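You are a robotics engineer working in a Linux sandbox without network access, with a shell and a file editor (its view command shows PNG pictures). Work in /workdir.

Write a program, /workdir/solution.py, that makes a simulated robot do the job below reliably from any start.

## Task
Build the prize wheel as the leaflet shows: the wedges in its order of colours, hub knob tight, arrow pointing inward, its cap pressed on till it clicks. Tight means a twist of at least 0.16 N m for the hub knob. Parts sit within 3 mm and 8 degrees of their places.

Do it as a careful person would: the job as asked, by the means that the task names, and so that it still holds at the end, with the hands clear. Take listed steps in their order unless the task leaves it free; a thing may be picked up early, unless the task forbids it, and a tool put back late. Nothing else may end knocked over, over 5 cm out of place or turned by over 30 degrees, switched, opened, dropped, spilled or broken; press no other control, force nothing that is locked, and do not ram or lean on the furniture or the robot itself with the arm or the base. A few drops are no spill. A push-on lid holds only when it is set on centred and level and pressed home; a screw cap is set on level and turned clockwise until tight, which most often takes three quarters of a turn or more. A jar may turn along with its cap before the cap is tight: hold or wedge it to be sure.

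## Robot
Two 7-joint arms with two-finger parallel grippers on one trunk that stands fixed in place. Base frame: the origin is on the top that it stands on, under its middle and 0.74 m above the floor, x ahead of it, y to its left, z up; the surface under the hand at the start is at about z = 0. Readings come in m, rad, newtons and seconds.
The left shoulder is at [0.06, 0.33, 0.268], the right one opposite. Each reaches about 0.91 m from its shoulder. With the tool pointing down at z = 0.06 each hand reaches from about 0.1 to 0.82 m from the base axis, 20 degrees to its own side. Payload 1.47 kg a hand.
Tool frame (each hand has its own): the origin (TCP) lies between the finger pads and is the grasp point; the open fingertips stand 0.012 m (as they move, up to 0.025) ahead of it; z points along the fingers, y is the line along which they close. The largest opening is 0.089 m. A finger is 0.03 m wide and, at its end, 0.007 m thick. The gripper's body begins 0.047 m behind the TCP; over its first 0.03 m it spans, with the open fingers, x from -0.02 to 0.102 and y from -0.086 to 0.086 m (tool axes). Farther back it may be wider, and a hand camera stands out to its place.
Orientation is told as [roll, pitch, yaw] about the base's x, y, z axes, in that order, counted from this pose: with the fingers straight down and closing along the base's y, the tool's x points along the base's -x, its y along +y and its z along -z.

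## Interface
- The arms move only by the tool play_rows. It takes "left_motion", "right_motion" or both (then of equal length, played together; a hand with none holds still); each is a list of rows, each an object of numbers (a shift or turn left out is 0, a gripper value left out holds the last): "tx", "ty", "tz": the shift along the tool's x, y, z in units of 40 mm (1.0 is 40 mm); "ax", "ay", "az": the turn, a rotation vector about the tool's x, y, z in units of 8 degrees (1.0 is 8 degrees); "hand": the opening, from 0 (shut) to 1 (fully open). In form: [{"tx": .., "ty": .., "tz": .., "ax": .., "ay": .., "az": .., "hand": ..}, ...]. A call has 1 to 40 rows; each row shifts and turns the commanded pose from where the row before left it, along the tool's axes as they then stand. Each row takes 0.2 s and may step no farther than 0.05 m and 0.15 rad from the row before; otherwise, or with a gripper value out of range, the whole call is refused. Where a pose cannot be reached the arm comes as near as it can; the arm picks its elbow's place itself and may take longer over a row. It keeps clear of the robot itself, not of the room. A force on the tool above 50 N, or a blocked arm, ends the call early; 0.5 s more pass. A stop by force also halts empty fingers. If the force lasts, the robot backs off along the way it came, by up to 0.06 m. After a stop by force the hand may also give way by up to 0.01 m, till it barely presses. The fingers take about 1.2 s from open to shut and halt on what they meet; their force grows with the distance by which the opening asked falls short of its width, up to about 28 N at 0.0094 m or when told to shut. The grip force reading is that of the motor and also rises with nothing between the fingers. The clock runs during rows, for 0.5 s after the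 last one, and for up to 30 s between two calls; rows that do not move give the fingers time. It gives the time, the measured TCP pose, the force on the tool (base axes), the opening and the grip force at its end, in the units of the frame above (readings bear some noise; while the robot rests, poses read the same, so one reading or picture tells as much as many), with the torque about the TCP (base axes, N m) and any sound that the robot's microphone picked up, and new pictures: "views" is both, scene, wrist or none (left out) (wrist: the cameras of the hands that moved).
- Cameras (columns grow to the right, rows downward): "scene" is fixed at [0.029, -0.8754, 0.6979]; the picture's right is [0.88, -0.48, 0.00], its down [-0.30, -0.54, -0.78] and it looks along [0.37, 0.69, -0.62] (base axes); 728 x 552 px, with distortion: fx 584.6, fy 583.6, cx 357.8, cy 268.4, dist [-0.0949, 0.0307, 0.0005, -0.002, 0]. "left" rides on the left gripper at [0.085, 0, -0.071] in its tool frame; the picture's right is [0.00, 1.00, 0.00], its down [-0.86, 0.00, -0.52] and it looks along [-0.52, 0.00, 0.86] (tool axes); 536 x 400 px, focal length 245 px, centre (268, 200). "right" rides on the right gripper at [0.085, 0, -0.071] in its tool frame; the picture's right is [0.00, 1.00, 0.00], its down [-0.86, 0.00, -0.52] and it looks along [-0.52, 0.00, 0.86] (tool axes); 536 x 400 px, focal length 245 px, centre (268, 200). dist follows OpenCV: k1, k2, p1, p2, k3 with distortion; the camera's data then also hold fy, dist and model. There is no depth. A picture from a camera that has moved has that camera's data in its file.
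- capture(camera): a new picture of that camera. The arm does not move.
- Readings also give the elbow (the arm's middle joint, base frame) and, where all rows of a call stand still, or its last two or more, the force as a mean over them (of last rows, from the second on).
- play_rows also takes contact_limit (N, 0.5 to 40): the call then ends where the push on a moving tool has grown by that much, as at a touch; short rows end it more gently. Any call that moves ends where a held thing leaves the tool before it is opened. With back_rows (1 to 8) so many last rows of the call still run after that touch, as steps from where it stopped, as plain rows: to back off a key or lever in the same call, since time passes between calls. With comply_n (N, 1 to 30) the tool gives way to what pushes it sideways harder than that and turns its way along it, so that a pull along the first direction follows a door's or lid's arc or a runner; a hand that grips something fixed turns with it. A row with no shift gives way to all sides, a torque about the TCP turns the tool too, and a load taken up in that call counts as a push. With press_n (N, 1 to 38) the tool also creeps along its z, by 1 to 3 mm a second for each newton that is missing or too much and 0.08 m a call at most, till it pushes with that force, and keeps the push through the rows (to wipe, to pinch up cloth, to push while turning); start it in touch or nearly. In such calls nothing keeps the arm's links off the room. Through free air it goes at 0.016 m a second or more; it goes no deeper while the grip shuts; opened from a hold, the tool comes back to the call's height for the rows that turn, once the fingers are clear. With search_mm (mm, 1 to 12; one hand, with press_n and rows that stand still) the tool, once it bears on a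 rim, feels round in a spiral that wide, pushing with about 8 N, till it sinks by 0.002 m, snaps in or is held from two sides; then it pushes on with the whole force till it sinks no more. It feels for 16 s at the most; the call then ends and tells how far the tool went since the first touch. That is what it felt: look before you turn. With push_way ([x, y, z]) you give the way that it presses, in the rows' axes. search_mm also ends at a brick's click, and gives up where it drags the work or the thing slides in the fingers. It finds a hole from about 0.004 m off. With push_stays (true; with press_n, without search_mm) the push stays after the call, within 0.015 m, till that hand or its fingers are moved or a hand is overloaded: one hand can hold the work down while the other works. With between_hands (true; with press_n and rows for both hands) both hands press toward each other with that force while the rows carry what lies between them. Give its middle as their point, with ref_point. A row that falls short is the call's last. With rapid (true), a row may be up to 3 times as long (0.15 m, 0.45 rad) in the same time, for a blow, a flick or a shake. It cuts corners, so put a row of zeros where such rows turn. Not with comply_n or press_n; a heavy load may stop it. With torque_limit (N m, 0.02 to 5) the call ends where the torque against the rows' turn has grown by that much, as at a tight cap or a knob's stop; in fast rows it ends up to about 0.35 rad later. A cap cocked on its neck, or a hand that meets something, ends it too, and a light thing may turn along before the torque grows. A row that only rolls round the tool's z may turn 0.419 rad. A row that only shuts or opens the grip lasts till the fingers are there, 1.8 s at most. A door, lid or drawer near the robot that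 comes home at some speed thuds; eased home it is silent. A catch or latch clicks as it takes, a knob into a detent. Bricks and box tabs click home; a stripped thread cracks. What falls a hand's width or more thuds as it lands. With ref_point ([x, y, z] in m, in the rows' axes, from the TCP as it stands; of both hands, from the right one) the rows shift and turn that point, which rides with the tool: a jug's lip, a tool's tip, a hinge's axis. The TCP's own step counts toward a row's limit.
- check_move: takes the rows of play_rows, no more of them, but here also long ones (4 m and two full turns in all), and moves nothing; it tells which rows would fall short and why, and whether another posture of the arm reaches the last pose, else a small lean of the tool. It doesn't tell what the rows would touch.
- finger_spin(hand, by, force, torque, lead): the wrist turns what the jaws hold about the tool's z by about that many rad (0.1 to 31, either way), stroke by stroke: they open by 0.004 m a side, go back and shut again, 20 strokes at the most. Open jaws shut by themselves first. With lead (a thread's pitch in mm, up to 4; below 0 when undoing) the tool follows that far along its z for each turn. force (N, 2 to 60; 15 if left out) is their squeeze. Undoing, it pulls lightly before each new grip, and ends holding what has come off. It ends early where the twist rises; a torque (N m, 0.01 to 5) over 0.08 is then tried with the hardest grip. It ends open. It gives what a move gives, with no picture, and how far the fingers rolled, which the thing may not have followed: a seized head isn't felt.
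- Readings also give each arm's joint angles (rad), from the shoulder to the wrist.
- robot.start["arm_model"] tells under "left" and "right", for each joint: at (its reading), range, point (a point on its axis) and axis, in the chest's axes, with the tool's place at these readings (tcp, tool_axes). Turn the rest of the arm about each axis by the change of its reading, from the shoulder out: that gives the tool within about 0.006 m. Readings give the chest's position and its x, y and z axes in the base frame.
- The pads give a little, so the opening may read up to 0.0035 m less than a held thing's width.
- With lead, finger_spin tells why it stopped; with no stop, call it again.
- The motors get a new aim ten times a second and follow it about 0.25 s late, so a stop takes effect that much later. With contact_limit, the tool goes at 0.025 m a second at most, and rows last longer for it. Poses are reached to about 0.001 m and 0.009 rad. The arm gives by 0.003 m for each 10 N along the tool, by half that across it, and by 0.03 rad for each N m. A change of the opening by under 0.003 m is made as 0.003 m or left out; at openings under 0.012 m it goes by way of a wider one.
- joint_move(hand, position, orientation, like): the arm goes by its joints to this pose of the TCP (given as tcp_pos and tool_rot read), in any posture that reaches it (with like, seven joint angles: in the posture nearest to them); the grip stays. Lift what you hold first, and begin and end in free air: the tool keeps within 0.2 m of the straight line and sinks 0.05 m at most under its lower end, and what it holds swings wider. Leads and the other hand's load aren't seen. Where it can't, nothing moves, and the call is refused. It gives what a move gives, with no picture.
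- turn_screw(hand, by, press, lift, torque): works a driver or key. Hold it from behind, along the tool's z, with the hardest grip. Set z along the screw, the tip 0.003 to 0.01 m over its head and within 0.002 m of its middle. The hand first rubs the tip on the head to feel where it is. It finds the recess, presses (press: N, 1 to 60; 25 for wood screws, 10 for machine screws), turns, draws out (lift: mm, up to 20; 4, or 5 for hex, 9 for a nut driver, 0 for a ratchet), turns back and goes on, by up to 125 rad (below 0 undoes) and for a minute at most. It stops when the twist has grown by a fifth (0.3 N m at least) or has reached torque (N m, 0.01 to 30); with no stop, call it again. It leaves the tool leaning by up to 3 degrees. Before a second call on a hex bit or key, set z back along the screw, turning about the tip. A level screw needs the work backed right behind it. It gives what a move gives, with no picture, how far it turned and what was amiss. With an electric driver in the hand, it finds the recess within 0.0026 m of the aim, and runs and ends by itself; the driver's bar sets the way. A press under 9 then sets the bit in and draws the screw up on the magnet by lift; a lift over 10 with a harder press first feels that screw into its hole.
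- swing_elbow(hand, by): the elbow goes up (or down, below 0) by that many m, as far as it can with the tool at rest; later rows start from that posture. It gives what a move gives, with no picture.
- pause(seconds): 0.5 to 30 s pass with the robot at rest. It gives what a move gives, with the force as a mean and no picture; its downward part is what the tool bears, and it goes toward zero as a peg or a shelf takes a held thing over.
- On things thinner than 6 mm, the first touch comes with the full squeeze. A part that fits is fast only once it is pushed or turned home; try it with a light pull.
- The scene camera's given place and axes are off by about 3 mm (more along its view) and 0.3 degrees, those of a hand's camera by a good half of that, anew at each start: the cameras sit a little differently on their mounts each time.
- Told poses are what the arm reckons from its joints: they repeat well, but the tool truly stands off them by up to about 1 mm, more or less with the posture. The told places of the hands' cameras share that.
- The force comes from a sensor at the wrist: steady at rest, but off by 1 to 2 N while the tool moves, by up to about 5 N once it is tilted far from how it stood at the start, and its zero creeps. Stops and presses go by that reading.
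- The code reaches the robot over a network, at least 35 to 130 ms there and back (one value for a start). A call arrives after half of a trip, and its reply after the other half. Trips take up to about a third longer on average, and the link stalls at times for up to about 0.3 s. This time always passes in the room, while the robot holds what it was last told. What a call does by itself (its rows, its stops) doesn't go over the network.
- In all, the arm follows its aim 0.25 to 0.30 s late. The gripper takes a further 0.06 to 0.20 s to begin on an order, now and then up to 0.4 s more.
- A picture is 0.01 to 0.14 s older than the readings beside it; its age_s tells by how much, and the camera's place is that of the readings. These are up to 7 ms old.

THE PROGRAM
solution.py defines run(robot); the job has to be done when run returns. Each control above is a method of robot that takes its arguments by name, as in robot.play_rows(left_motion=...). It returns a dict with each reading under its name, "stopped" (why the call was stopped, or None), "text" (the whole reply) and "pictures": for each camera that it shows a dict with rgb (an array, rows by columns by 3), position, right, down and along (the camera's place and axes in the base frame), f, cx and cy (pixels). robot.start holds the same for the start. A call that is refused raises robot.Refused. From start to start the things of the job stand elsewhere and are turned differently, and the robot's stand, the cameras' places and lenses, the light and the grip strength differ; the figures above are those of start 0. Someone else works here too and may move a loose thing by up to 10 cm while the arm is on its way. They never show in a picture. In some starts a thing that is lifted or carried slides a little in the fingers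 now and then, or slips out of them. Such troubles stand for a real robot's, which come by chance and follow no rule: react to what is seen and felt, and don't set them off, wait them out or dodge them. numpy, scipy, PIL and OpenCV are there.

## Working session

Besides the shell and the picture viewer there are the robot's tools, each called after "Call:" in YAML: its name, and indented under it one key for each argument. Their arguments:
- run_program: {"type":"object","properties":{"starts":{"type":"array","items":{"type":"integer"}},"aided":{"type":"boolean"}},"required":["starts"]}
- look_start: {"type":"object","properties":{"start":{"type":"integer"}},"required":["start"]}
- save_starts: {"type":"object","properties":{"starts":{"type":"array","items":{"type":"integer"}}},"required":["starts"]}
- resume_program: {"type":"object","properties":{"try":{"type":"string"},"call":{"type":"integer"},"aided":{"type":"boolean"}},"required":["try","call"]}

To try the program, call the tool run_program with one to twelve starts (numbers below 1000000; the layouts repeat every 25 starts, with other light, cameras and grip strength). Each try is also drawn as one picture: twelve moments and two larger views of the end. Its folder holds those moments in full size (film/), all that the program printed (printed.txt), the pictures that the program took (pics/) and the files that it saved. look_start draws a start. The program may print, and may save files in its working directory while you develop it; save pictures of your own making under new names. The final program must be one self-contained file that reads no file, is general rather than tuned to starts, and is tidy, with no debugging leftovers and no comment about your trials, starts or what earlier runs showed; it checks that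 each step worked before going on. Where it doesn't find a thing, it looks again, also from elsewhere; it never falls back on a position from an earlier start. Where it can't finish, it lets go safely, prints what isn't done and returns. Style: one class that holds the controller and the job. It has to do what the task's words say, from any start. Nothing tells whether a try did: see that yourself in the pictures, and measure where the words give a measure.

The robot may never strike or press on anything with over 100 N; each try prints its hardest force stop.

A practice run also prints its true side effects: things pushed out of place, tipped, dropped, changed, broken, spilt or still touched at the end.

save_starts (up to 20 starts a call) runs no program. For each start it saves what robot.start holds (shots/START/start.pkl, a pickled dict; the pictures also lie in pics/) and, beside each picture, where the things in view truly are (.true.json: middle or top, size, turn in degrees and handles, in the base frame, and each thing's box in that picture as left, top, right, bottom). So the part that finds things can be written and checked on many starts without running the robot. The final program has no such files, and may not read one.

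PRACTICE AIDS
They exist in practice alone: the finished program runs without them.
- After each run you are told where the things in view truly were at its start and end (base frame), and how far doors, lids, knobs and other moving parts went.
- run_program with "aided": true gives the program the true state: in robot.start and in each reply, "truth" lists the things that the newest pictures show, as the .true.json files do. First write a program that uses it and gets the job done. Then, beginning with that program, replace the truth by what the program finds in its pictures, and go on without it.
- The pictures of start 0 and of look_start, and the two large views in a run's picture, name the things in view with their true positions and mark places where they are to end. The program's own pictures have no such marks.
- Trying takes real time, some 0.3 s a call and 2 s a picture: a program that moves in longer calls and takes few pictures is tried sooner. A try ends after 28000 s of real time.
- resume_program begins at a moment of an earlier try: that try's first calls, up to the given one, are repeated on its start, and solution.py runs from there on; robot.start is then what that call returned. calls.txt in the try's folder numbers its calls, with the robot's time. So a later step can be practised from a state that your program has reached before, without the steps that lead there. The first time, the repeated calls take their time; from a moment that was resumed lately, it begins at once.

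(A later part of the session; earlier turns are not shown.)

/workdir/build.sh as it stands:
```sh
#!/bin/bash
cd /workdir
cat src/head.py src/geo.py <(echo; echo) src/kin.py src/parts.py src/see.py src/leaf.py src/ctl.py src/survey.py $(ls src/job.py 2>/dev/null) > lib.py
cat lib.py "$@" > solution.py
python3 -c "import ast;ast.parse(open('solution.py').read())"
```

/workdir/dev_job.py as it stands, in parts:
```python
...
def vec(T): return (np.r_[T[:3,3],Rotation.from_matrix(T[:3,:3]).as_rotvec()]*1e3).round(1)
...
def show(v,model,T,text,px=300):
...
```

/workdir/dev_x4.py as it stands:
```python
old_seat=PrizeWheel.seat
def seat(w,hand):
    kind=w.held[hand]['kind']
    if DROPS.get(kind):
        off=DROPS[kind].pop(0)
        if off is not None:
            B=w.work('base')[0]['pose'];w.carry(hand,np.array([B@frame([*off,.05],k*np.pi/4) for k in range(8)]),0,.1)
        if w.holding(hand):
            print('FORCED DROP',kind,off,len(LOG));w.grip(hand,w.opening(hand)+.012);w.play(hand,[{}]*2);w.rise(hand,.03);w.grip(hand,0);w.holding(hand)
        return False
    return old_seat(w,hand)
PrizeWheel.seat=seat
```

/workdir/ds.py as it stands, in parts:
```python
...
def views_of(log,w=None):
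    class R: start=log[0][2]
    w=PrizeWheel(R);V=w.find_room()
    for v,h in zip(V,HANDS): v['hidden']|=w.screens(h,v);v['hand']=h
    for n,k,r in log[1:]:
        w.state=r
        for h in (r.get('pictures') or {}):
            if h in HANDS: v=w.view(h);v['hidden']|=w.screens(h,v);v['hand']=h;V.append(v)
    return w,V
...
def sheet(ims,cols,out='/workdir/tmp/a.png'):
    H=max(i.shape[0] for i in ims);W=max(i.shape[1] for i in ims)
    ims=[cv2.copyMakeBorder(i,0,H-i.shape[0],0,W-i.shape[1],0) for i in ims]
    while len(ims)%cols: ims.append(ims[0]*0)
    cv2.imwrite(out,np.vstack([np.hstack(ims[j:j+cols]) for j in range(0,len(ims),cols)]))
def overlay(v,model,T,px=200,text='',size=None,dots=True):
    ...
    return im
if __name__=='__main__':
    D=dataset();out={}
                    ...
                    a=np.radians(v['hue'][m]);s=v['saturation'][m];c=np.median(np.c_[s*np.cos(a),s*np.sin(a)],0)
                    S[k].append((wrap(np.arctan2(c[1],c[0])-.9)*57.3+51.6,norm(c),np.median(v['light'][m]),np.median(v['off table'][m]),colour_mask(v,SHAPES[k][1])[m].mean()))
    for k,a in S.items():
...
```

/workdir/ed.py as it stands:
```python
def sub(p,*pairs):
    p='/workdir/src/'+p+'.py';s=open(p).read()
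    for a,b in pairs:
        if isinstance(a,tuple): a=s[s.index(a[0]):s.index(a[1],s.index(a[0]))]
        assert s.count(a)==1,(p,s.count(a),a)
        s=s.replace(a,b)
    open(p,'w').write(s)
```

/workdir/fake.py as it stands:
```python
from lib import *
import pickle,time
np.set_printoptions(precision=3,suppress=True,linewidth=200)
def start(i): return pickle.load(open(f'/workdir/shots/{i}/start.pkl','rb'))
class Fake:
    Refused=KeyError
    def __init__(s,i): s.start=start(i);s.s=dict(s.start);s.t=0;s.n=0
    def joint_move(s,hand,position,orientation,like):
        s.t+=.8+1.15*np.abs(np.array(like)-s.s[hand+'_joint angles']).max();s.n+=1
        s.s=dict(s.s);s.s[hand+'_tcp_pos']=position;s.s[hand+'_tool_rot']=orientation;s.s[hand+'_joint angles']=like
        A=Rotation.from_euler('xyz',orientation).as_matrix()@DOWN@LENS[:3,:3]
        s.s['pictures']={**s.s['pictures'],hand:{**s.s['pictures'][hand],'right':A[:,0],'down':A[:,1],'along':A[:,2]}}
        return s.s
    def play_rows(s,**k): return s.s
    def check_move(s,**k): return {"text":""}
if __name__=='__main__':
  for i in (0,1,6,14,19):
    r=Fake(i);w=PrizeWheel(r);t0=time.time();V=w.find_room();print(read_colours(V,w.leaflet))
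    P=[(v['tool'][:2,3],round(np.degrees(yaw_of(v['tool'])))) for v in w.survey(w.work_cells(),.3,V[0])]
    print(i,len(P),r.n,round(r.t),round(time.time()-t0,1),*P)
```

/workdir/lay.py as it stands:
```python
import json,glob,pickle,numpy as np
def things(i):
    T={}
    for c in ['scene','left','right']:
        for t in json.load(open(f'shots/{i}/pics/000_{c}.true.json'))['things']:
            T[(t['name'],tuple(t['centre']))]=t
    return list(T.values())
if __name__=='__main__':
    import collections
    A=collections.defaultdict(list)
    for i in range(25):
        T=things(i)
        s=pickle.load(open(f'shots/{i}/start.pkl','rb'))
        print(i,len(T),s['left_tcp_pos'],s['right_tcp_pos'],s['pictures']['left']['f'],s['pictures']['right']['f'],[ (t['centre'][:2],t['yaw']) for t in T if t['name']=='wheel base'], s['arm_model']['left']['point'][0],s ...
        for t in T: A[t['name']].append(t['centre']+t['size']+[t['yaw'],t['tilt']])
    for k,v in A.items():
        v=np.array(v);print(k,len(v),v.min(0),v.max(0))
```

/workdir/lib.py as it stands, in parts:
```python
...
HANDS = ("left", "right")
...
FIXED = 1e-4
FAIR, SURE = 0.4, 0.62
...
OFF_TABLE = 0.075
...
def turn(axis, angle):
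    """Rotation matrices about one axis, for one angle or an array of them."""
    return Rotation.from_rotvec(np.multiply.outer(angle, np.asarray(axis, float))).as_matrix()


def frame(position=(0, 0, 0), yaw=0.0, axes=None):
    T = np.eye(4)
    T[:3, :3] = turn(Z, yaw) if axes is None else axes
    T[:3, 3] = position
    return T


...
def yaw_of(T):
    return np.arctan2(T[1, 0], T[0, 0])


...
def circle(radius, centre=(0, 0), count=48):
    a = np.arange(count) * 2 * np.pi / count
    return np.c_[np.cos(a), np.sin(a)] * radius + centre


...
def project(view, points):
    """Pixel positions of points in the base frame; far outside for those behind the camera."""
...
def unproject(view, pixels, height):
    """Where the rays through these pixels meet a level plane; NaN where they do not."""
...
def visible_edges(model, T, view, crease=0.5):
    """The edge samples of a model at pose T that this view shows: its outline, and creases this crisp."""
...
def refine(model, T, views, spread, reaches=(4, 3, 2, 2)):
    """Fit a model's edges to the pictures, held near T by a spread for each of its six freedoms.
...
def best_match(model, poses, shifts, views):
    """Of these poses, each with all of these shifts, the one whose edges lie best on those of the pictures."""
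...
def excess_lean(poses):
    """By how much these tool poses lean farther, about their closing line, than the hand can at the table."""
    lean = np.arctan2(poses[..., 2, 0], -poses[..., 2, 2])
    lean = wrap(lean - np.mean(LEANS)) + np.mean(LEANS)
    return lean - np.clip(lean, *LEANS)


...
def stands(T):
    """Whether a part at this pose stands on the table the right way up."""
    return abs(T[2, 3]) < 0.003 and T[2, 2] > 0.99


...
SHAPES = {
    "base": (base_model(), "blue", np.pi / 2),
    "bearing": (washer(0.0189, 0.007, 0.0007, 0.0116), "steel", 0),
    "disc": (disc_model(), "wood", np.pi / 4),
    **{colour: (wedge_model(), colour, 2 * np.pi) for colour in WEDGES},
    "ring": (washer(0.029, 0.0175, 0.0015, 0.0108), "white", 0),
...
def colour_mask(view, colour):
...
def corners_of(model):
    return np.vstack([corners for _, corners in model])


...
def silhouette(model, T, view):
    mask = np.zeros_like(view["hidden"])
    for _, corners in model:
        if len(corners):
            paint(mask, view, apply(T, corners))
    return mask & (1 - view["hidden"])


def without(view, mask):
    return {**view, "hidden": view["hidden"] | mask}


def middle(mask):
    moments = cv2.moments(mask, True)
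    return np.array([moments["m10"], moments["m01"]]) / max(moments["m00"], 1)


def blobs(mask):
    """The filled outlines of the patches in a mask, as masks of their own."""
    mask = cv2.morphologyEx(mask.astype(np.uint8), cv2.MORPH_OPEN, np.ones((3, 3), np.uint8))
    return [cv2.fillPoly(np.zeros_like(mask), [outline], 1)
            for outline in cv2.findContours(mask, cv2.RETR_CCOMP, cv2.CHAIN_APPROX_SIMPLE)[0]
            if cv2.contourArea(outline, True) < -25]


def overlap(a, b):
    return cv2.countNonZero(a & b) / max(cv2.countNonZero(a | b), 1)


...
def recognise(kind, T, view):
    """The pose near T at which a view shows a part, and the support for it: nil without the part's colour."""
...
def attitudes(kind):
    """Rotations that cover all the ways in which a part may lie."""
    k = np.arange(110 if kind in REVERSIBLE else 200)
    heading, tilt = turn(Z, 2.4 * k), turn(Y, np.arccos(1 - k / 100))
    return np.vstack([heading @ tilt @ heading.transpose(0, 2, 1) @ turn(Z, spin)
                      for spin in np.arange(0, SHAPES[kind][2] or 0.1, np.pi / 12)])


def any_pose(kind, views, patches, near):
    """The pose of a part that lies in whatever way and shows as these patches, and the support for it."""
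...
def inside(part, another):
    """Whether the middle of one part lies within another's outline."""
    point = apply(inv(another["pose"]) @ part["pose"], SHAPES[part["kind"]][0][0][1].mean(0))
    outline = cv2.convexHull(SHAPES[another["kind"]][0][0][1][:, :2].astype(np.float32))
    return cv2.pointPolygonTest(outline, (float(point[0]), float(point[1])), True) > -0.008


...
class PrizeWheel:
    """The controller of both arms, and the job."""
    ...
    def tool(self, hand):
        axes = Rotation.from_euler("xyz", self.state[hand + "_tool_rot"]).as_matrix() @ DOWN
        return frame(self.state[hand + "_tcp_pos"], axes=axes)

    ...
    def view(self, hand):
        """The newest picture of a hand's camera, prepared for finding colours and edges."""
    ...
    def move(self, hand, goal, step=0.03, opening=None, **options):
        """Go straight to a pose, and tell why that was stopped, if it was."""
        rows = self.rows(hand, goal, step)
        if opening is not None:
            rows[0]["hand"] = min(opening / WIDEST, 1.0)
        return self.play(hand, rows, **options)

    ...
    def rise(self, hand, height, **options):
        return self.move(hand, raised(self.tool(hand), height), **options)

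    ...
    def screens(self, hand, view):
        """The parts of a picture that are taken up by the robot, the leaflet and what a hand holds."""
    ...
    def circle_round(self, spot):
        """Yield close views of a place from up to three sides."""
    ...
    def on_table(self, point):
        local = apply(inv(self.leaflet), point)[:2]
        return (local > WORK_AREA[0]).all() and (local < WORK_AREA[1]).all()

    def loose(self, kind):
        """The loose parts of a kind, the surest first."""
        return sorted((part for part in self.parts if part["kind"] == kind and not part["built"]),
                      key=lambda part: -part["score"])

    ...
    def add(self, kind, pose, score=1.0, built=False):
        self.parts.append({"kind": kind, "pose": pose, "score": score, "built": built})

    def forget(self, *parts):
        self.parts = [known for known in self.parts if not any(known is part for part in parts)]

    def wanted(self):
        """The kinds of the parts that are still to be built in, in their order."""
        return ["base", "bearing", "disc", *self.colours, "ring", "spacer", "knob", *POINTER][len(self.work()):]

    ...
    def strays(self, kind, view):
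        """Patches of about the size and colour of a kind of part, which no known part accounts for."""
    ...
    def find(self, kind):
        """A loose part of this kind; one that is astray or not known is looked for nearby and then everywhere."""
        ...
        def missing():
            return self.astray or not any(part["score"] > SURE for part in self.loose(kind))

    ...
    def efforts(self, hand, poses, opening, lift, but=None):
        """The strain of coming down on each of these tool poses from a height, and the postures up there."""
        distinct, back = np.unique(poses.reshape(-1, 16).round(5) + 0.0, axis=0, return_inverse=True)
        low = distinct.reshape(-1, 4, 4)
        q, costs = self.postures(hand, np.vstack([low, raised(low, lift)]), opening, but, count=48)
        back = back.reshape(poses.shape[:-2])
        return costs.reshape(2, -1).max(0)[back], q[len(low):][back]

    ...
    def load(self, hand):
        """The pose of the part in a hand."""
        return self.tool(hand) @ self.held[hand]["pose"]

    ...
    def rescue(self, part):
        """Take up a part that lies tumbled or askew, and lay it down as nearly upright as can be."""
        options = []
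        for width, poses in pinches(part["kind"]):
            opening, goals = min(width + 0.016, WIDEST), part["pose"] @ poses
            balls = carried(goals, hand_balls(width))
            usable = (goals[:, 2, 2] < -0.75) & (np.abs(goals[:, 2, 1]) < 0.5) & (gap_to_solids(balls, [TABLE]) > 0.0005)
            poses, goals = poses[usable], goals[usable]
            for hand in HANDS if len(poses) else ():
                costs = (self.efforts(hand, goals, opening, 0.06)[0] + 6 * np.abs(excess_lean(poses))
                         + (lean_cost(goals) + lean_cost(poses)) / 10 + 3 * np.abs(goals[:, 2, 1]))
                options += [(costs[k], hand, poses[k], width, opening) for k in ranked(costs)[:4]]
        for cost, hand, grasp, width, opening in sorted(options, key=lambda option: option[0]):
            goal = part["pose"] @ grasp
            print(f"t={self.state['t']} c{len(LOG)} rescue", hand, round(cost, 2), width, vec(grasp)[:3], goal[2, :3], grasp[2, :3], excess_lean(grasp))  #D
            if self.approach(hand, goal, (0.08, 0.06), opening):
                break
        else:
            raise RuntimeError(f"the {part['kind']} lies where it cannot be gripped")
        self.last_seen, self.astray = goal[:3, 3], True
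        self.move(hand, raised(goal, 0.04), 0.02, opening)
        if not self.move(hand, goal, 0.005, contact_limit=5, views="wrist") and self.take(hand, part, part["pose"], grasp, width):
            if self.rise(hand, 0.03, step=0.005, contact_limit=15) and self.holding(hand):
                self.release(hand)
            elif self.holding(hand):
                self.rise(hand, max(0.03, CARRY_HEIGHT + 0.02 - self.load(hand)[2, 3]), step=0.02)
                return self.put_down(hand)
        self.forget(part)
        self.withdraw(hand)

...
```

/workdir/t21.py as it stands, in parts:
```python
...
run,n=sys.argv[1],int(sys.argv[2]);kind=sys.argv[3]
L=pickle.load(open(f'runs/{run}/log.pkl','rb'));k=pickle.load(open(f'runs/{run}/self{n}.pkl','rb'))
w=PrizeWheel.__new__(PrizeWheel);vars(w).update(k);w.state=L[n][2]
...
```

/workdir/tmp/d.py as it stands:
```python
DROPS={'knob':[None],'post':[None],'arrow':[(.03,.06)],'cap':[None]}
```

```bash
cd /workdir && cat > t22.py <<'E'
import sys,lib
from ds import *
lib.LOG=[];lib.vec=lambda T:(np.r_[T[:3,3],Rotation.from_matrix(T[:3,:3]).as_rotvec()]*1e3).round(1);lib.show=lambda *a:0
def world(run,selfpath):
    L=pickle.load(open(f'runs/{run}/log.pkl','rb'));k=pickle.load(open(selfpath,'rb'))
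    w=PrizeWheel.__new__(PrizeWheel);vars(w).update(k);w.finger_views={h:[0]*4 for h in HANDS};w.held=dict.fromkeys(HANDS);return w,L
def view_at(w,L,c):
    w.state=L[c][2];h=[x for x in w.state['pictures'] if x in HANDS][0];v=w.view(h);return without(v,w.screens(h,v))
def pics(L,a,b): return [c for c in range(a,min(b,len(L))) if L[c][2] and L[c][2].get('pictures')]
def tile(w,v,kind,spot,c,r=.06,px=250):
    uv=project(v,np.array(spot));s=int(245*r/norm(v['pose'][:3,3]-spot));im=v['rgb'][:,:,::-1].copy();out=[]
    m=np.zeros_like(im);m[v['off table']>OFF_TABLE]=90;m[colour_mask(v,SHAPES[kind][1])>0]=(0,160,160);m[v['hidden']>0]=(80,0,0)
    for _,_,p in w.strays(kind,v): cv2.drawContours(m,cv2.findContours(p,0,1)[0],-1,(0,0,255),1)
    for x in (im,m):
        x=cv2.resize(cv2.getRectSubPix(x,(2*s,2*s),tuple(map(float,uv))),(px,px),interpolation=cv2.INTER_CUBIC);cv2.putText(x,str(c),(2,14),0,.5,(0,0,255),1);out.append(x)
    return np.vstack(out)
if __name__=='__main__':
    ims=[]
    w,L=world('025_start67','runs/022_start67/self274.pkl');w.forget(*w.loose('spacer'))
    for c in pics(L,15,23): ims.append(tile(w,view_at(w,L,c),'spacer',[.266,-.072,.005],c))
    w,L=world('025_start67','runs/025_start67/self416.pkl');w.forget(*w.loose('post'))
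    for c in pics(L,158,173): ims.append(tile(w,view_at(w,L,c),'post',[.55,.141,.008],c))
    sheet(ims,5)
E
ls runs/025_start67/self*; python3 t22.py
```

```text
runs/025_start67/self341.pkl
runs/025_start67/self416.pkl
```

View /workdir/tmp/a.png

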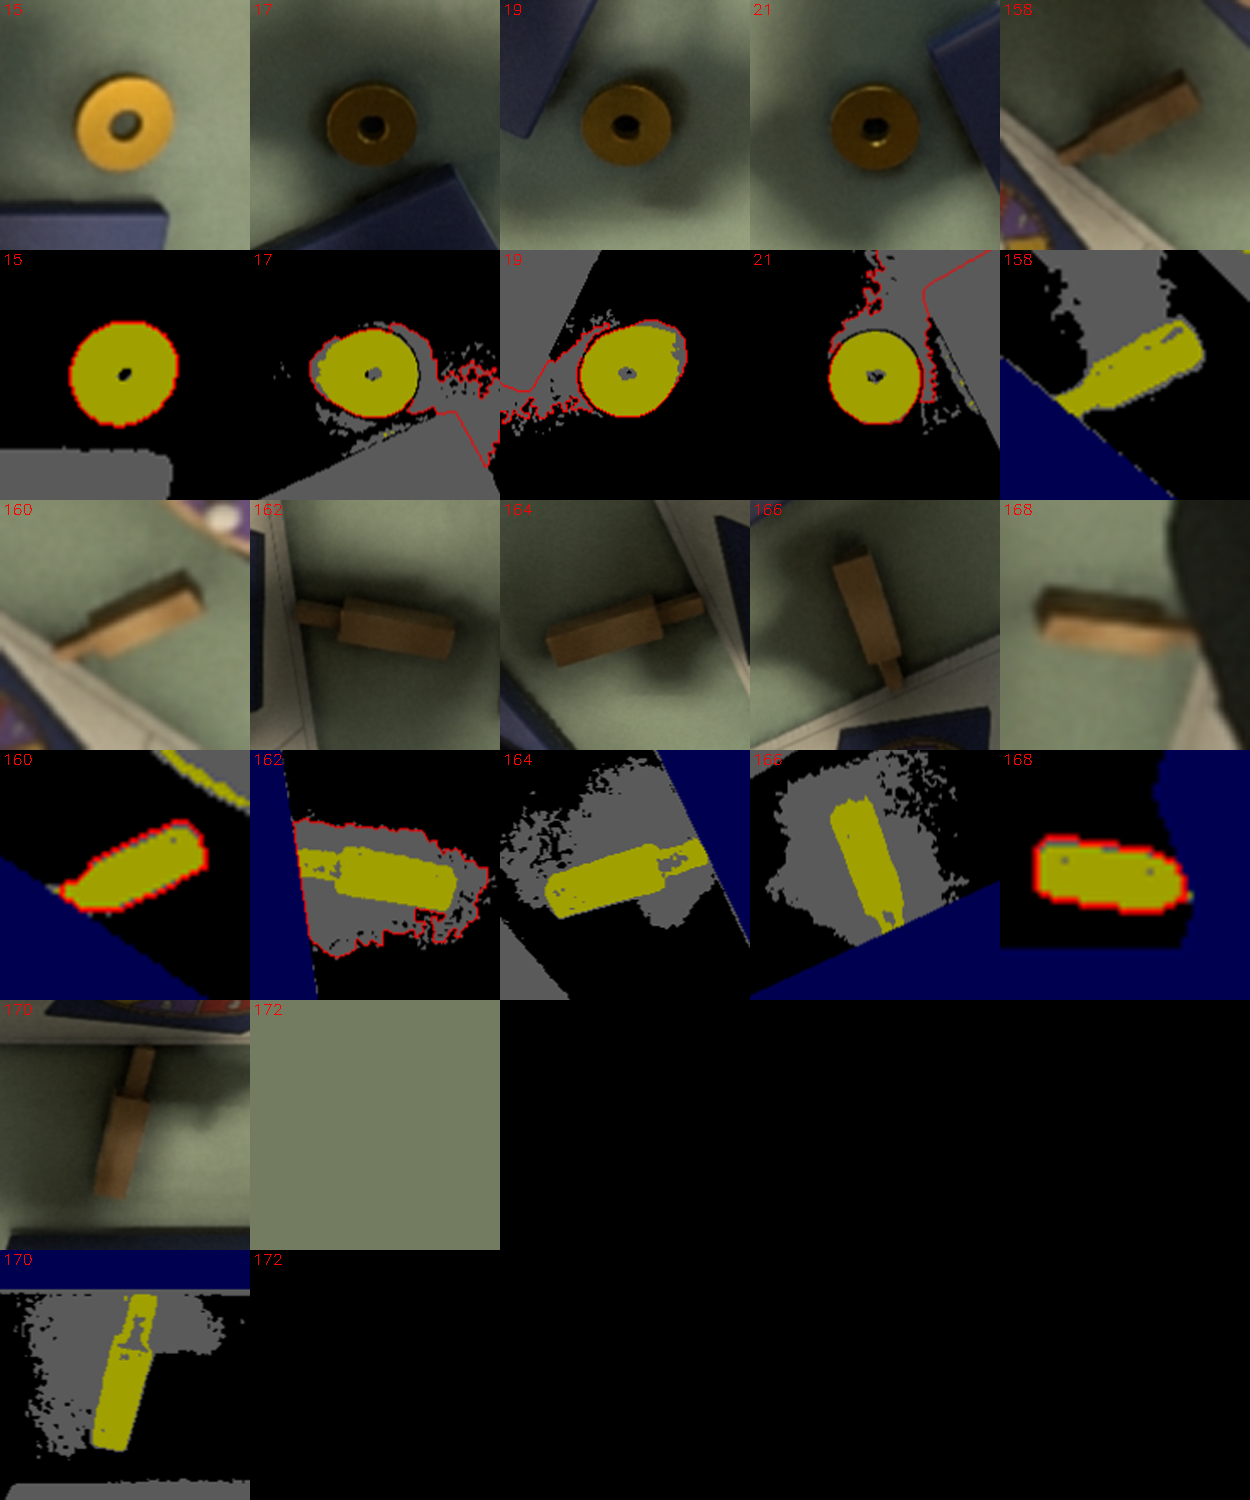

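```bash
cd /workdir && python3 - <<'E'
from ed import sub
sub('see',(('def any_pose(','def inside('),'''def any_pose(kind, views, choices, near):
    """The pose of a part that lies in whatever way and is one of the patches in each view, and its support."""
    model, axes, ways = SHAPES[kind][0], attitudes(kind), circle(1, count=16)
    corners = corners_of(model)
    extents = [[(np.argwhere(patch)[:, ::-1] @ ways.T).max(0) for patch in patches] for patches in choices]
    extents = np.array([np.hstack(choice) for choice in product(*extents)])
    origins = -axes @ corners.mean(0)
    for _ in range(2):
        points = near + origins[:, None] + corners @ axes.transpose(0, 2, 1)
        misfit = extents - np.hstack([(project(view, points) @ ways.T).max(1) for view in views])[:, None]
        slopes = np.vstack([ways @ (project(view, near + 1e-3 * np.eye(3)) - project(view, near)).T / 1e-3
                            for view in views])
        shifts = misfit @ np.linalg.pinv(slopes).T
        errors = np.abs(misfit - shifts @ slopes.T).mean(2)
        middles = near + shifts[np.arange(len(axes)), errors.argmin(1)]
        best = np.argsort(errors.min(1))[:40]
        near = middles[best[0]]
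    fits, grid = [], np.mgrid[-3:4, -3:4, -3:4].reshape(3, -1).T * 0.0015
    for k in best:
        T = best_match(model, [frame(middles[k] + origins[k], axes=axes[k])], grid, views)
        T, support = refine(model, T, views, [0.005] * 3 + [0.2, 0.2, 0.2 if SHAPES[kind][2] else FIXED], (5, 4, 3, 2, 2))
        fits.append((np.sqrt(sum(len(visible_edges(model, T, view)) for view in views)) * (support - 0.3), T, support))
    print("      any", *[f"{f[0]:.1f}/{f[2]:.2f}/{np.degrees(np.arccos(f[1][2, 2])):.0f}" for f in sorted(fits, key=lambda fit: -fit[0])[::4]])  #D
    return max(fits, key=lambda fit: fit[0])[1:]


def patches_of(view, colour):
    """The patches in a view that may be a thing of this colour."""
    free, mask = view["hidden"] == 0, colour_mask(view, colour)
    patches = [blob for blob in blobs((view["off table"] > OFF_TABLE) & free)
               if cv2.countNonZero(blob & mask) > 0.3 * cv2.countNonZero(blob)]
    layers = [mask] + [(view["light"] < dark) & free for dark in (-0.5, -0.85, -1.2) if colour == "black"]
    for blob in [blob for layer in layers for blob in blobs(layer)]:
        if all(overlap(blob, seen) < 0.8 for seen in patches):
            patches.append(blob)
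    return patches


def sightings(view, kinds, wanted):
    """Yield kind, pose and score of what looks like these kinds of part, upright at places that are wanted."""
    for kind in kinds:
        model, colour, _ = SHAPES[kind]
        for blob in patches_of(view, colour):
            if wanted(unproject(view, middle(blob), 0)[0]):
                fit, T = cover(kind, blob, view)
                T, support = recognise(kind, T, view) if fit > 0.45 else (T, 0)
                if support:
                    yield kind, T, support * overlap(silhouette(model, T, view), blob) ** 0.5


'''),
('''def cover(kind, blob, view, level):
    """The pose of a part lying at this level whose''','''def cover(kind, blob, view):
    """The pose of a part on the table whose'''),("height = level + model","height = model"),("frame([*aim[:2], level], yaw)","frame([*aim[:2], 0], yaw)"))
sub('survey',('cover("base", blob, view, 0)','cover("base", blob, view)'),("frame([0, 0, -0.1])","frame([0.03, 0, -0.1])"))
sub('job',(('    def strays(','    def find(self'),'''    def strays(self, kind, view, near):
        """Patches that no known part accounts for and that may be one of this kind, and their places; the likeliest first."""
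        model, colour, _ = SHAPES[kind]
        known, found = np.zeros_like(view["hidden"]), []
        for part in self.parts:
            if part["built"] or part["score"] > SURE:
                solids, usual, _ = SHAPES[part["kind"]]
                own = cv2.dilate(silhouette(solids[:1], part["pose"], view), np.ones((7, 7), np.uint8))
                known |= own & cv2.dilate(colour_mask(view, usual), np.ones((3, 3), np.uint8))
                known |= silhouette(solids[1:], part["pose"], view)
        for patch in patches_of(without(view, known), colour):
            spot = unproject(view, middle(patch), 0.02)[0]
            if self.on_table(spot):
                size = cv2.countNonZero(patch) / max(cv2.countNonZero(silhouette(model, frame(spot), view)), 1)
                if 0.2 < size < 3:
                    found.append((abs(np.log(size)) + norm(spot[:2] - near[:2]) / 0.08, patch, spot))
        return [stray[1:] for stray in sorted(found, key=lambda stray: stray[0])]

    def examine(self, kind, spot):
        """Look at a place from several sides; if a part of this kind lies there in whatever way, note it."""
        views, choices = [], []
        for view in self.circle_round(spot):
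            patches = [patch for patch, there in self.strays(kind, view, spot) if norm(there - spot) < 0.06]
            print("   strays", len(LOG) - 1, len(patches))  #D
            if patches:
                views.append(view)
                choices.append(patches[:3])
            elif not views:
                return
        if len(views) > 1:
            T, support = any_pose(kind, views, choices, spot)
            print("   examined", kind, round(support, 2), vec(T), round(np.degrees(np.arccos(T[2, 2]))))  #D
            for view in views: show(view, SHAPES[kind][0], T, "any")  #D
            if support > 0.5:
                self.forget(*(part for part in self.parts if part["score"] <= SURE))
                self.add(kind, frame([*T[:2, 3], 0], yaw_of(T)) if stands(T) else T, 2.0)
                self.astray = False

'''),
('''[(round(s[0], 2), s[1].round(3)) for s in self.strays(kind, view)])''','''[s[1][:2].round(3).tolist() for s in self.strays(kind, view, self.last_seen)])'''),
('''            for _, spot, _ in sorted(self.strays(kind, view), key=lambda stray: stray[0]):
                if missing() and sum(norm(spot - before) < 0.04 for before in examined) < 2:''','''            for _, spot in self.strays(kind, view, self.last_seen)[:3]:
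                if missing() and sum(norm(spot - before) < 0.04 for before in examined) < 2:'''))
E
./build.sh dev_job.py; sed -i 's/for _,_,p in w.strays(kind,v)/for p,_ in w.strays(kind,v,np.array(spot))/' t22.py; cat > t23.py <<'E'
from t22 import *
def ex(w,L,kind,spot,a,b):
    spot=np.array([*spot,.02]);V=[view_at(w,L,c) for c in pics(L,a,b)];C=[[p for p,t in w.strays(kind,v,spot) if norm(t-spot)<.06][:3] for v in V]
    print(kind,pics(L,a,b),[len(c) for c in C]);V=[v for v,c in zip(V,C) if c];C=[c for c in C if c];t0=time.time();T,s=any_pose(kind,V,C,spot);print(lib.vec(T),s,round(time.time()-t0,1))
    return [overlay(v,SHAPES[kind][0],T,250) for v in V]
if __name__=='__main__':
    ims=[]
    w,L=world('025_start67','runs/022_start67/self274.pkl');w.forget(*w.loose('spacer'))
    ims+=ex(w,L,'spacer',[.269,-.076],16,22)
    w,L=world('025_start67','runs/025_start67/self341.pkl');w.forget(*w.loose('knob'))
    ims+=ex(w,L,'knob',[.721,-.353],83,89)
    w,L=world('025_start67','runs/025_start67/self416.pkl');w.forget(*w.loose('post'))
    ims+=ex(w,L,'post',[.539,.137],161,167)
    sheet(ims,5)
E
python3 t23.py
```

```text
spacer [17, 19, 21] [2, 2, 2]
      any 9.6/0.86/1 9.5/0.85/1 9.5/0.85/1 9.4/0.85/2 9.3/0.84/2 9.3/0.84/2 8.3/0.78/3 5.9/0.64/11 3.7/0.52/27 2.9/0.48/30
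[267.  -72.5  -0.7  17.9 -15.8  -1.7] 0.8576271186440678 0.9
knob [84, 86, 88] [3, 1, 3]
      any 7.9/0.75/61 2.0/0.41/57 1.2/0.36/92 0.5/0.32/154 0.2/0.31/91 0.1/0.30/166 -0.3/0.28/146 -0.5/0.27/95 -0.8/0.26/165 -1.3/0.24/92
[ 729.5 -347.8    9.6  516.8 -926.5  -52.7] 0.7541528239202658 1.1
post [162, 164, 166] [1, 1, 1]
      any 11.0/0.89/89 10.9/0.89/89 7.2/0.69/91 6.4/0.64/90 3.5/0.49/87 2.6/0.44/96 2.0/0.41/89 1.5/0.37/72 1.1/0.36/76 0.3/0.31/82
[ 514.9  148.3    7.3  162.  1551.8 -164. ] 0.8908045977011494 0.9
```

View /workdir/tmp/a.png

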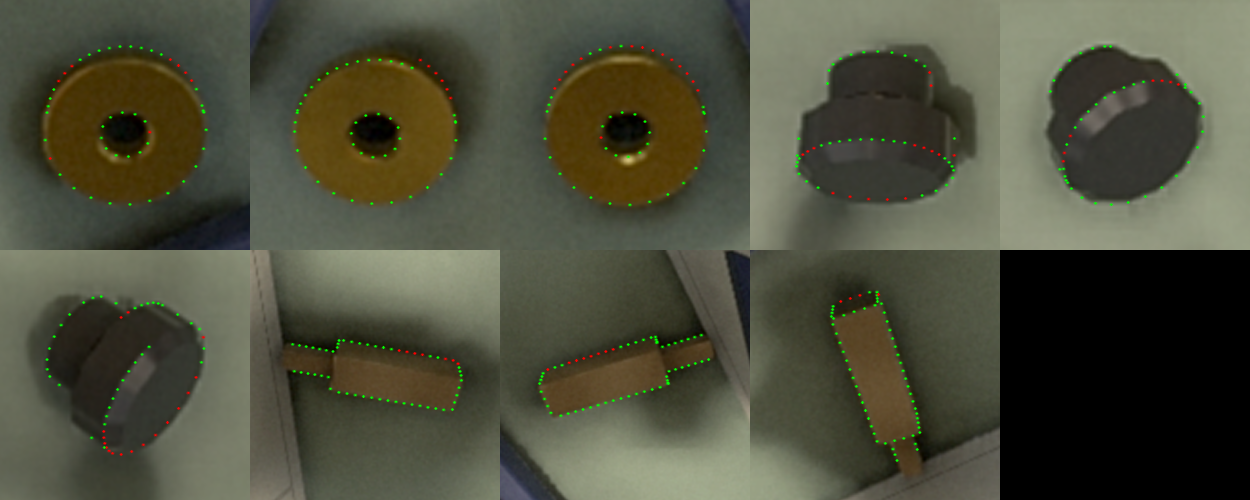

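Call:
resume_program:
  try: "025_start67"
  call: 416

```text
start 67: the program ran to its end; ended at 812 s after 73 calls; force stops 0; side effects: none; picture: runs/026_start67/film.png
truly, at the start (base frame, m): wheel base middle [0.363, 0.085, 0.042], turned -90.0 degrees; thrust bearing middle [0.064, -0.141, 0.006], turned -79.0 degrees; wheel disc middle [0.397, -0.222, 0.015], turned -74.0 degrees; teal wedge middle [0.172, 0.269, 0.013], turned 39.0 degrees; yellow wedge middle [0.144, 0.483, 0.013], turned -83.0 degrees; purple wedge middle [0.347, 0.579, 0.013], turned -76.0 degrees; red wedge middle [0.135, 0.145, 0.013], turned 5.0 degrees; teal wedge middle [0.62, 0.497, 0.013], turned 166.0 degrees; yellow wedge middle [0.528, 0.383, 0.013], turned -75.0 degrees; purple wedge middle [0.316, 0.292, 0.013], turned -115.0 degrees; red wedge middle [0.402, 0.446, 0.013], turned 132.0 degrees; keeper ring middle [0.131, 0.042, 0.006], turned 130.0 degrees; brass spacer middle [0.181, -0.134, 0.005], turned 72.0 degrees; pointer post middle [0.523, 0.144, 0.037], turned -100.0 degrees; pointer arrow middle [0.539, -0.42, 0.005], turned 134.0 degrees; hub knob middle [0.718, -0.376, 0.014], turned -71.0 degrees
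truly, at the end (base frame, m): wheel base middle [0.363, 0.085, 0.042], turned -90.0 degrees; wheel disc middle [0.363, 0.085, 0.047], turned 0.0 degrees; teal wedge middle [0.364, 0.147, 0.051], turned 89.0 degrees; yellow wedge middle [0.405, 0.042, 0.051], turned -46.0 degrees; purple wedge middle [0.425, 0.085, 0.051], turned -1.0 degrees; red wedge middle [0.319, 0.042, 0.051], turned -135.0 degrees; teal wedge middle [0.362, 0.024, 0.051], turned -90.0 degrees; yellow wedge middle [0.32, 0.129, 0.051], turned 135.0 degrees; purple wedge middle [0.302, 0.086, 0.051], turned 179.0 degrees; red wedge middle [0.407, 0.128, 0.051], turned 45.0 degrees; keeper ring middle [0.363, 0.086, 0.052], turned 84.0 degrees; brass spacer middle [0.363, 0.085, 0.067], turned 130.0 degrees; pointer post middle [0.463, -0.015, 0.057], turned -135.0 degrees; pointer arrow middle [0.449, 0.0, 0.077], turned -45.0 degrees; hub knob middle [0.781, -0.317, 0.014], turned -67.0 degrees; pointer cap middle [0.463, -0.015, 0.091], turned -45.0 degrees
resumed (np.float64(0.08378417758568492), '/workdir/runs/025_start67/self416.pkl')
wall 272 cpu 6 built 17
```

```bash
cd /workdir && rm -f runs/026_start67/self*.pkl runs/025_start67/self416.pkl.bak; echo "DROPS={'post':[None],'arrow':[(.03,.06)],'cap':[None]}" > tmp/d.py; ./build.sh dev_job.py dev_x4.py tmp/d.py; grep -c "FORCED" solution.py; grep -n "^t=" runs/022_start52/out.txt | tail -6 | cut -c1-100
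```

```text
1
135:t=340.9 c226 ring right 2.43 direct lean -0.35 yaw -1.96
147:t=372.1 c246 spacer right 0.29 direct lean 0.0 yaw -0.39
159:t=397.6 c263 knob left 1.45 direct lean 0.0 yaw -2.36
177:t=590.6 c289 post left 0.08 direct lean 0.0 yaw -1.57
188:t=620.0 c309 arrow right 0.44 direct lean 0.0 yaw -3.14
199:t=646.9 c326 cap right 1.93 direct lean 0.0 yaw 1.57
```

Call:
resume_program:
  try: "022_start52"
  call: 288

```text
start 52: the program ran to its end; ended at 1030 s after 260 calls; force stops 0; side effects: none; picture: runs/027_start52/film.png
truly, at the start (base frame, m): wheel base middle [0.418, -0.027, 0.042], turned -96.0 degrees; thrust bearing middle [0.184, -0.386, 0.006], turned -11.0 degrees; wheel disc middle [0.41, -0.314, 0.015], turned -87.0 degrees; teal wedge middle [0.352, 0.258, 0.013], turned -112.0 degrees; yellow wedge middle [0.215, 0.418, 0.013], turned -164.0 degrees; purple wedge middle [0.562, 0.26, 0.013], turned 96.0 degrees; red wedge middle [0.239, 0.216, 0.013], turned -87.0 degrees; teal wedge middle [0.587, 0.423, 0.013], turned -52.0 degrees; yellow wedge middle [0.192, -0.082, 0.013], turned -175.0 degrees; purple wedge middle [0.161, 0.106, 0.013], turned -174.0 degrees; red wedge middle [0.327, 0.474, 0.013], turned 178.0 degrees; keeper ring middle [0.147, -0.483, 0.006], turned -155.0 degrees; brass spacer middle [0.427, -0.5, 0.005], turned -30.0 degrees; pointer post middle [0.514, 0.139, 0.037], turned -93.0 degrees; pointer arrow middle [0.244, -0.56, 0.005], turned 130.0 degrees; hub knob middle [0.2, -0.21, 0.014], turned 82.0 degrees
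truly, at the end (base frame, m): wheel base middle [0.418, -0.028, 0.042], turned -96.0 degrees; wheel disc middle [0.418, -0.028, 0.047], turned -51.0 degrees; teal wedge middle [0.424, 0.033, 0.051], turned 84.0 degrees; yellow wedge middle [0.38, 0.02, 0.051], turned 128.0 degrees; purple wedge middle [0.478, -0.034, 0.051], turned -6.0 degrees; red wedge middle [0.371, -0.066, 0.051], turned -141.0 degrees; teal wedge middle [0.411, -0.088, 0.051], turned -96.0 degrees; yellow wedge middle [0.456, -0.075, 0.051], turned -51.0 degrees; purple wedge middle [0.357, -0.02, 0.051], turned 174.0 degrees; red wedge middle [0.465, 0.01, 0.051], turned 39.0 degrees; keeper ring middle [0.419, -0.028, 0.052], turned -116.0 degrees; brass spacer middle [0.418, -0.028, 0.067], turned 76.0 degrees; pointer post middle [0.507, -0.138, 0.057], turned 39.0 degrees; pointer arrow middle [0.494, -0.122, 0.077], turned -52.0 degrees; hub knob middle [0.418, -0.028, 0.087], turned 106.0 degrees; pointer cap middle [0.507, -0.138, 0.091], turned -51.0 degrees
resumed (np.float64(0.00028284271247460134), '/workdir/runs/022_start52/self288.pkl')
wall 829 cpu 42 built 17
```

```bash
cd /workdir && cat > r.sh <<'E'
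#!/bin/bash
grep -v "fits\|in hand\|sight\|lower\|^  File\|^    [a-z~^]\|strays\|seen\|at grasp\|push\|socket\|firmly\|spin\|turned\|pulled" runs/$1*/out.txt | sed 's/np.float64//g' | cut -c1-${2:-200}
E
chmod +x r.sh; ./r.sh 027
```

```text
t=590.6 c1 post left 0.08 direct lean 0.0 yaw -1.57
FORCED DROP post None 10
   LOST post [  513.4   139.6   181.2 -2166.6  2268.2    -1.3]  thud
   looked for post 17 [] [[0.549, 0.151]]
      any 9.5/0.79/90 9.4/0.78/90 6.0/0.62/86 5.7/0.59/89 3.8/0.50/101 2.9/0.45/91 2.0/0.40/90 1.5/0.38/85 0.8/0.34/84 0.2/0.31/86
   examined post 0.79 [ 514.8  137.6    7.8 -369.6 1526.8  255.1] 90
t=627.1 c25 rescue left 8.12 0.016 [-24.9   0.   33.8] [ 0.189 -0.075 -0.979] [-0.981  0.    -0.195] -0.9744467859455345
   put down [ 455.9 -250.5    5.6    3.9  970.8   -0.8] [ 455.5 -250.8    6.6   -1.7  970.8   -1.2] 41
   looked for post 46 [] [[0.493, -0.249]]
      any 10.2/0.79/90 10.1/0.79/90 10.0/0.78/89 5.6/0.57/91 3.0/0.45/80 2.3/0.41/103 0.9/0.34/71 0.6/0.33/89 0.3/0.32/107 0.2/0.31/100
   examined post 0.79 [ 452.9 -249.8    7.5 1158.  1233.8 1158.4] 90
t=678.9 c53 rescue right 3.78 0.016 [ 0.  24.9 33.8] [-0.19   0.067 -0.979] [ 0.981  0.    -0.195] 0.22444678594553436
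   put down [  455.4  -249.9     1.8   114.4  -260.3 -2339.1] [  455.5  -250.8     1.8   110.1  -265.1 -2343.2] 67
   looked for post 70 [] [[0.463, -0.251]]
      any 10.2/0.78/1 9.8/0.76/1 8.1/0.68/1 7.7/0.66/1 6.1/0.61/179 4.9/0.53/2 2.0/0.40/176 1.6/0.38/175 1.1/0.36/175 0.7/0.33/173
   examined post 0.78 [ 454.9 -250.7   -0.3    7.     6.6  838.3] 1
t=725.0 c77 post right 0.08 direct lean 0.0 yaw -1.57
   shows post 0.96 0.78 [ 0.1  0.2 -0.2 -0.  -0.  -0.5] 117
t=755.4 c96 arrow right 0.49 direct lean 0.0 yaw -3.14
FORCED DROP arrow (0.03, 0.06) 105
   LOST arrow [  473.    -62.4   157.3 -1363.3 -2825.8   -11.8] 
   looked for arrow 112 [] [[0.485, -0.041]]
      any 10.9/0.83/1 10.8/0.82/1 8.8/0.73/1 2.9/0.44/68 2.4/0.41/70 2.0/0.40/81 1.7/0.38/6 1.5/0.37/67 1.0/0.35/48 0.8/0.34/75
   examined arrow 0.83 [ 473.6  -66.4   46.     8.7   19.  2037.8] 1
t=791.8 c120 rescue right 0.89 0.02 [ 2.2 -0.  31.1] [ 0.193 -0.017 -0.981] [ 0.195  0.    -0.981] 0.0
   put down [ 456.  -250.6    0.    -4.1   -2.8 2356.7] [ 455.5 -250.8    0.     0.     0.  2356.2] 133
   looked for arrow 136 [] [[0.437, -0.241], [0.436, -0.241]]
      any 12.6/0.90/1 12.4/0.90/2 11.8/0.87/2 5.2/0.55/19 2.5/0.42/57 2.1/0.41/28 1.7/0.38/47 1.6/0.38/95 1.0/0.35/64 -0.0/0.30/82
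   examined arrow 0.9 [ 454.8 -249.8   -0.3    0.8  -20.6 2361.4] 1
t=832.7 c143 arrow left 0.55 direct lean 0.0 yaw 0.0
   shows arrow 0.64 0.88 [-0.1 -0.3 -0.1  0.   0.   5.3] 96
t=866.0 c161 cap right 1.95 direct lean 0.0 yaw 0.0
FORCED DROP cap None 169
   LOST cap [  696.4  -392.5   154.1   964.8 -2986.2    -6.5]  thud
   looked for cap 176 [] [[0.689, -0.395]]
      any 10.7/0.83/179 8.9/0.88/3 8.0/0.82/6 6.0/0.63/103 5.9/0.68/72 5.4/0.58/109 5.2/0.64/61 4.7/0.58/91 3.9/0.50/114 3.8/0.55/79
   examined cap 0.83 [  692.3  -390.1    17.2  1188.4 -2900.4    17.4] 179
t=900.0 c184 rescue right 14.92 0.02 [  7.5   0.  -15.8] [-0.547 -0.008 -0.837] [0.556 0.    0.831] 1.4025440310417072
   put down [  455.   -550.9    19.4   542.7 -1325.    647.4] [  455.3  -550.8    16.6   546.2 -1324.4   644.2] 198
   looked for cap 201 [] [[0.445, -0.561]]
      any 6.9/0.67/88 6.4/0.67/86 6.3/0.67/86 6.2/0.63/89 6.0/0.62/89 5.6/0.60/87 4.2/0.54/84 3.6/0.54/24 3.0/0.46/120 1.8/0.39/112
   examined cap 0.67 [  452.3  -556.6    10.3   389.  -1491.1   380.3] 88
t=945.3 c208 rescue right 1.88 0.02 [23.8  0.  15.5] [-0.52   0.016 -0.854] [ 0.831  0.    -0.556] 0.0
   put down [ 455.6 -551.1   11.8    4.5   -1.   785.4] [ 455.3 -550.8    9.     0.     0.   785.4] 222
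   looked for cap 225 [] [[0.453, -0.554]]
      any 7.8/0.81/2 6.4/0.72/2 4.9/0.54/176 4.7/0.55/86 4.6/0.57/72 4.5/0.55/86 4.2/0.52/96 3.3/0.48/87 2.7/0.48/83 1.8/0.42/24
   examined cap 0.81 [ 453.3 -550.8    0.3  -17.8  -24.3  775.3] 2
t=989.4 c232 cap right 0.88 direct lean 0.0 yaw -3.14
   shows cap 0.9 0.94 [-1.  -0.2  0.2 -0.   0.   0.1] 78
```

```bash
cd /workdir && python3 - <<'E'
from ed import sub
sub('job',('''                costs = (self.efforts(hand, goals, opening, 0.06)[0] + 6 * np.abs(excess_lean(poses))
''','''                costs = (self.efforts(hand, goals, opening, 0.06)[0] + 6 * askew + 3 * (askew > 0.05)
'''),('''            poses, goals = poses[usable], goals[usable]
''','''            poses, goals, askew = poses[usable], goals[usable], np.abs(excess_lean(poses[usable]))
'''))
s=open('dev_x4.py').read()
s=s.replace("        if off is not None:","""        if off=='flip':
            w.rise(hand,.02);w.move(hand,w.tool(hand)@frame(axes=turn(Y,.9)))
        elif off is not None:""")
open('dev_x4.py','w').write(s)
E
echo "DROPS={'teal':[(.02,.05)],'red':['flip'],'purple':[(.11,-.11)],'yellow':[(-.13,0)],'ring':[(.04,0)],'spacer':[(.05,-.03)],'knob':[(-.05,.02)]}" > tmp/d.py; ./build.sh dev_job.py dev_x4.py tmp/d.py
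```

```text
(no output)
```

Call:
resume_program:
  try: "022_start52"
  call: 105

```text
start 52: the program ran to its end; ended at 1193 s after 616 calls; force stops 0; side effects: none; picture: runs/028_start52/film.png
truly, at the start (base frame, m): wheel base middle [0.418, -0.027, 0.042], turned -96.0 degrees; thrust bearing middle [0.184, -0.386, 0.006], turned -11.0 degrees; wheel disc middle [0.41, -0.314, 0.015], turned -87.0 degrees; teal wedge middle [0.352, 0.258, 0.013], turned -112.0 degrees; yellow wedge middle [0.215, 0.418, 0.013], turned -164.0 degrees; purple wedge middle [0.562, 0.26, 0.013], turned 96.0 degrees; red wedge middle [0.239, 0.216, 0.013], turned -87.0 degrees; teal wedge middle [0.587, 0.423, 0.013], turned -52.0 degrees; yellow wedge middle [0.192, -0.082, 0.013], turned -175.0 degrees; purple wedge middle [0.161, 0.106, 0.013], turned -174.0 degrees; red wedge middle [0.327, 0.474, 0.013], turned 178.0 degrees; keeper ring middle [0.147, -0.483, 0.006], turned -155.0 degrees; brass spacer middle [0.427, -0.5, 0.005], turned -30.0 degrees; pointer post middle [0.514, 0.139, 0.037], turned -93.0 degrees; pointer arrow middle [0.244, -0.56, 0.005], turned 130.0 degrees; hub knob middle [0.2, -0.21, 0.014], turned 82.0 degrees
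truly, at the end (base frame, m): wheel base middle [0.418, -0.027, 0.042], turned -96.0 degrees; wheel disc middle [0.418, -0.027, 0.047], turned -50.0 degrees; teal wedge middle [0.424, 0.033, 0.051], turned 85.0 degrees; yellow wedge middle [0.379, 0.019, 0.051], turned 130.0 degrees; purple wedge middle [0.478, -0.032, 0.051], turned -5.0 degrees; red wedge middle [0.371, -0.066, 0.051], turned -139.0 degrees; teal wedge middle [0.413, -0.088, 0.051], turned -95.0 degrees; yellow wedge middle [0.457, -0.074, 0.051], turned -50.0 degrees; purple wedge middle [0.357, -0.022, 0.051], turned 176.0 degrees; red wedge middle [0.465, 0.012, 0.051], turned 40.0 degrees; keeper ring middle [0.418, -0.027, 0.052], turned -36.0 degrees; brass spacer middle [0.418, -0.028, 0.067], turned -126.0 degrees; pointer post middle [0.514, 0.139, 0.037], turned -93.0 degrees; pointer arrow middle [0.244, -0.56, 0.005], turned 130.0 degrees; hub knob middle [0.444, 0.021, 0.06], turned 161.0 degrees; pointer cap middle [0.696, -0.394, 0.008], turned -54.0 degrees
resumed (np.float64(0.00037416573867736405), '/workdir/runs/022_start52/self105.pkl')
wall 1701 cpu 84 built 13  lies where it cannot be gripped")
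RuntimeError: the knob lies where it cannot be gripped
```

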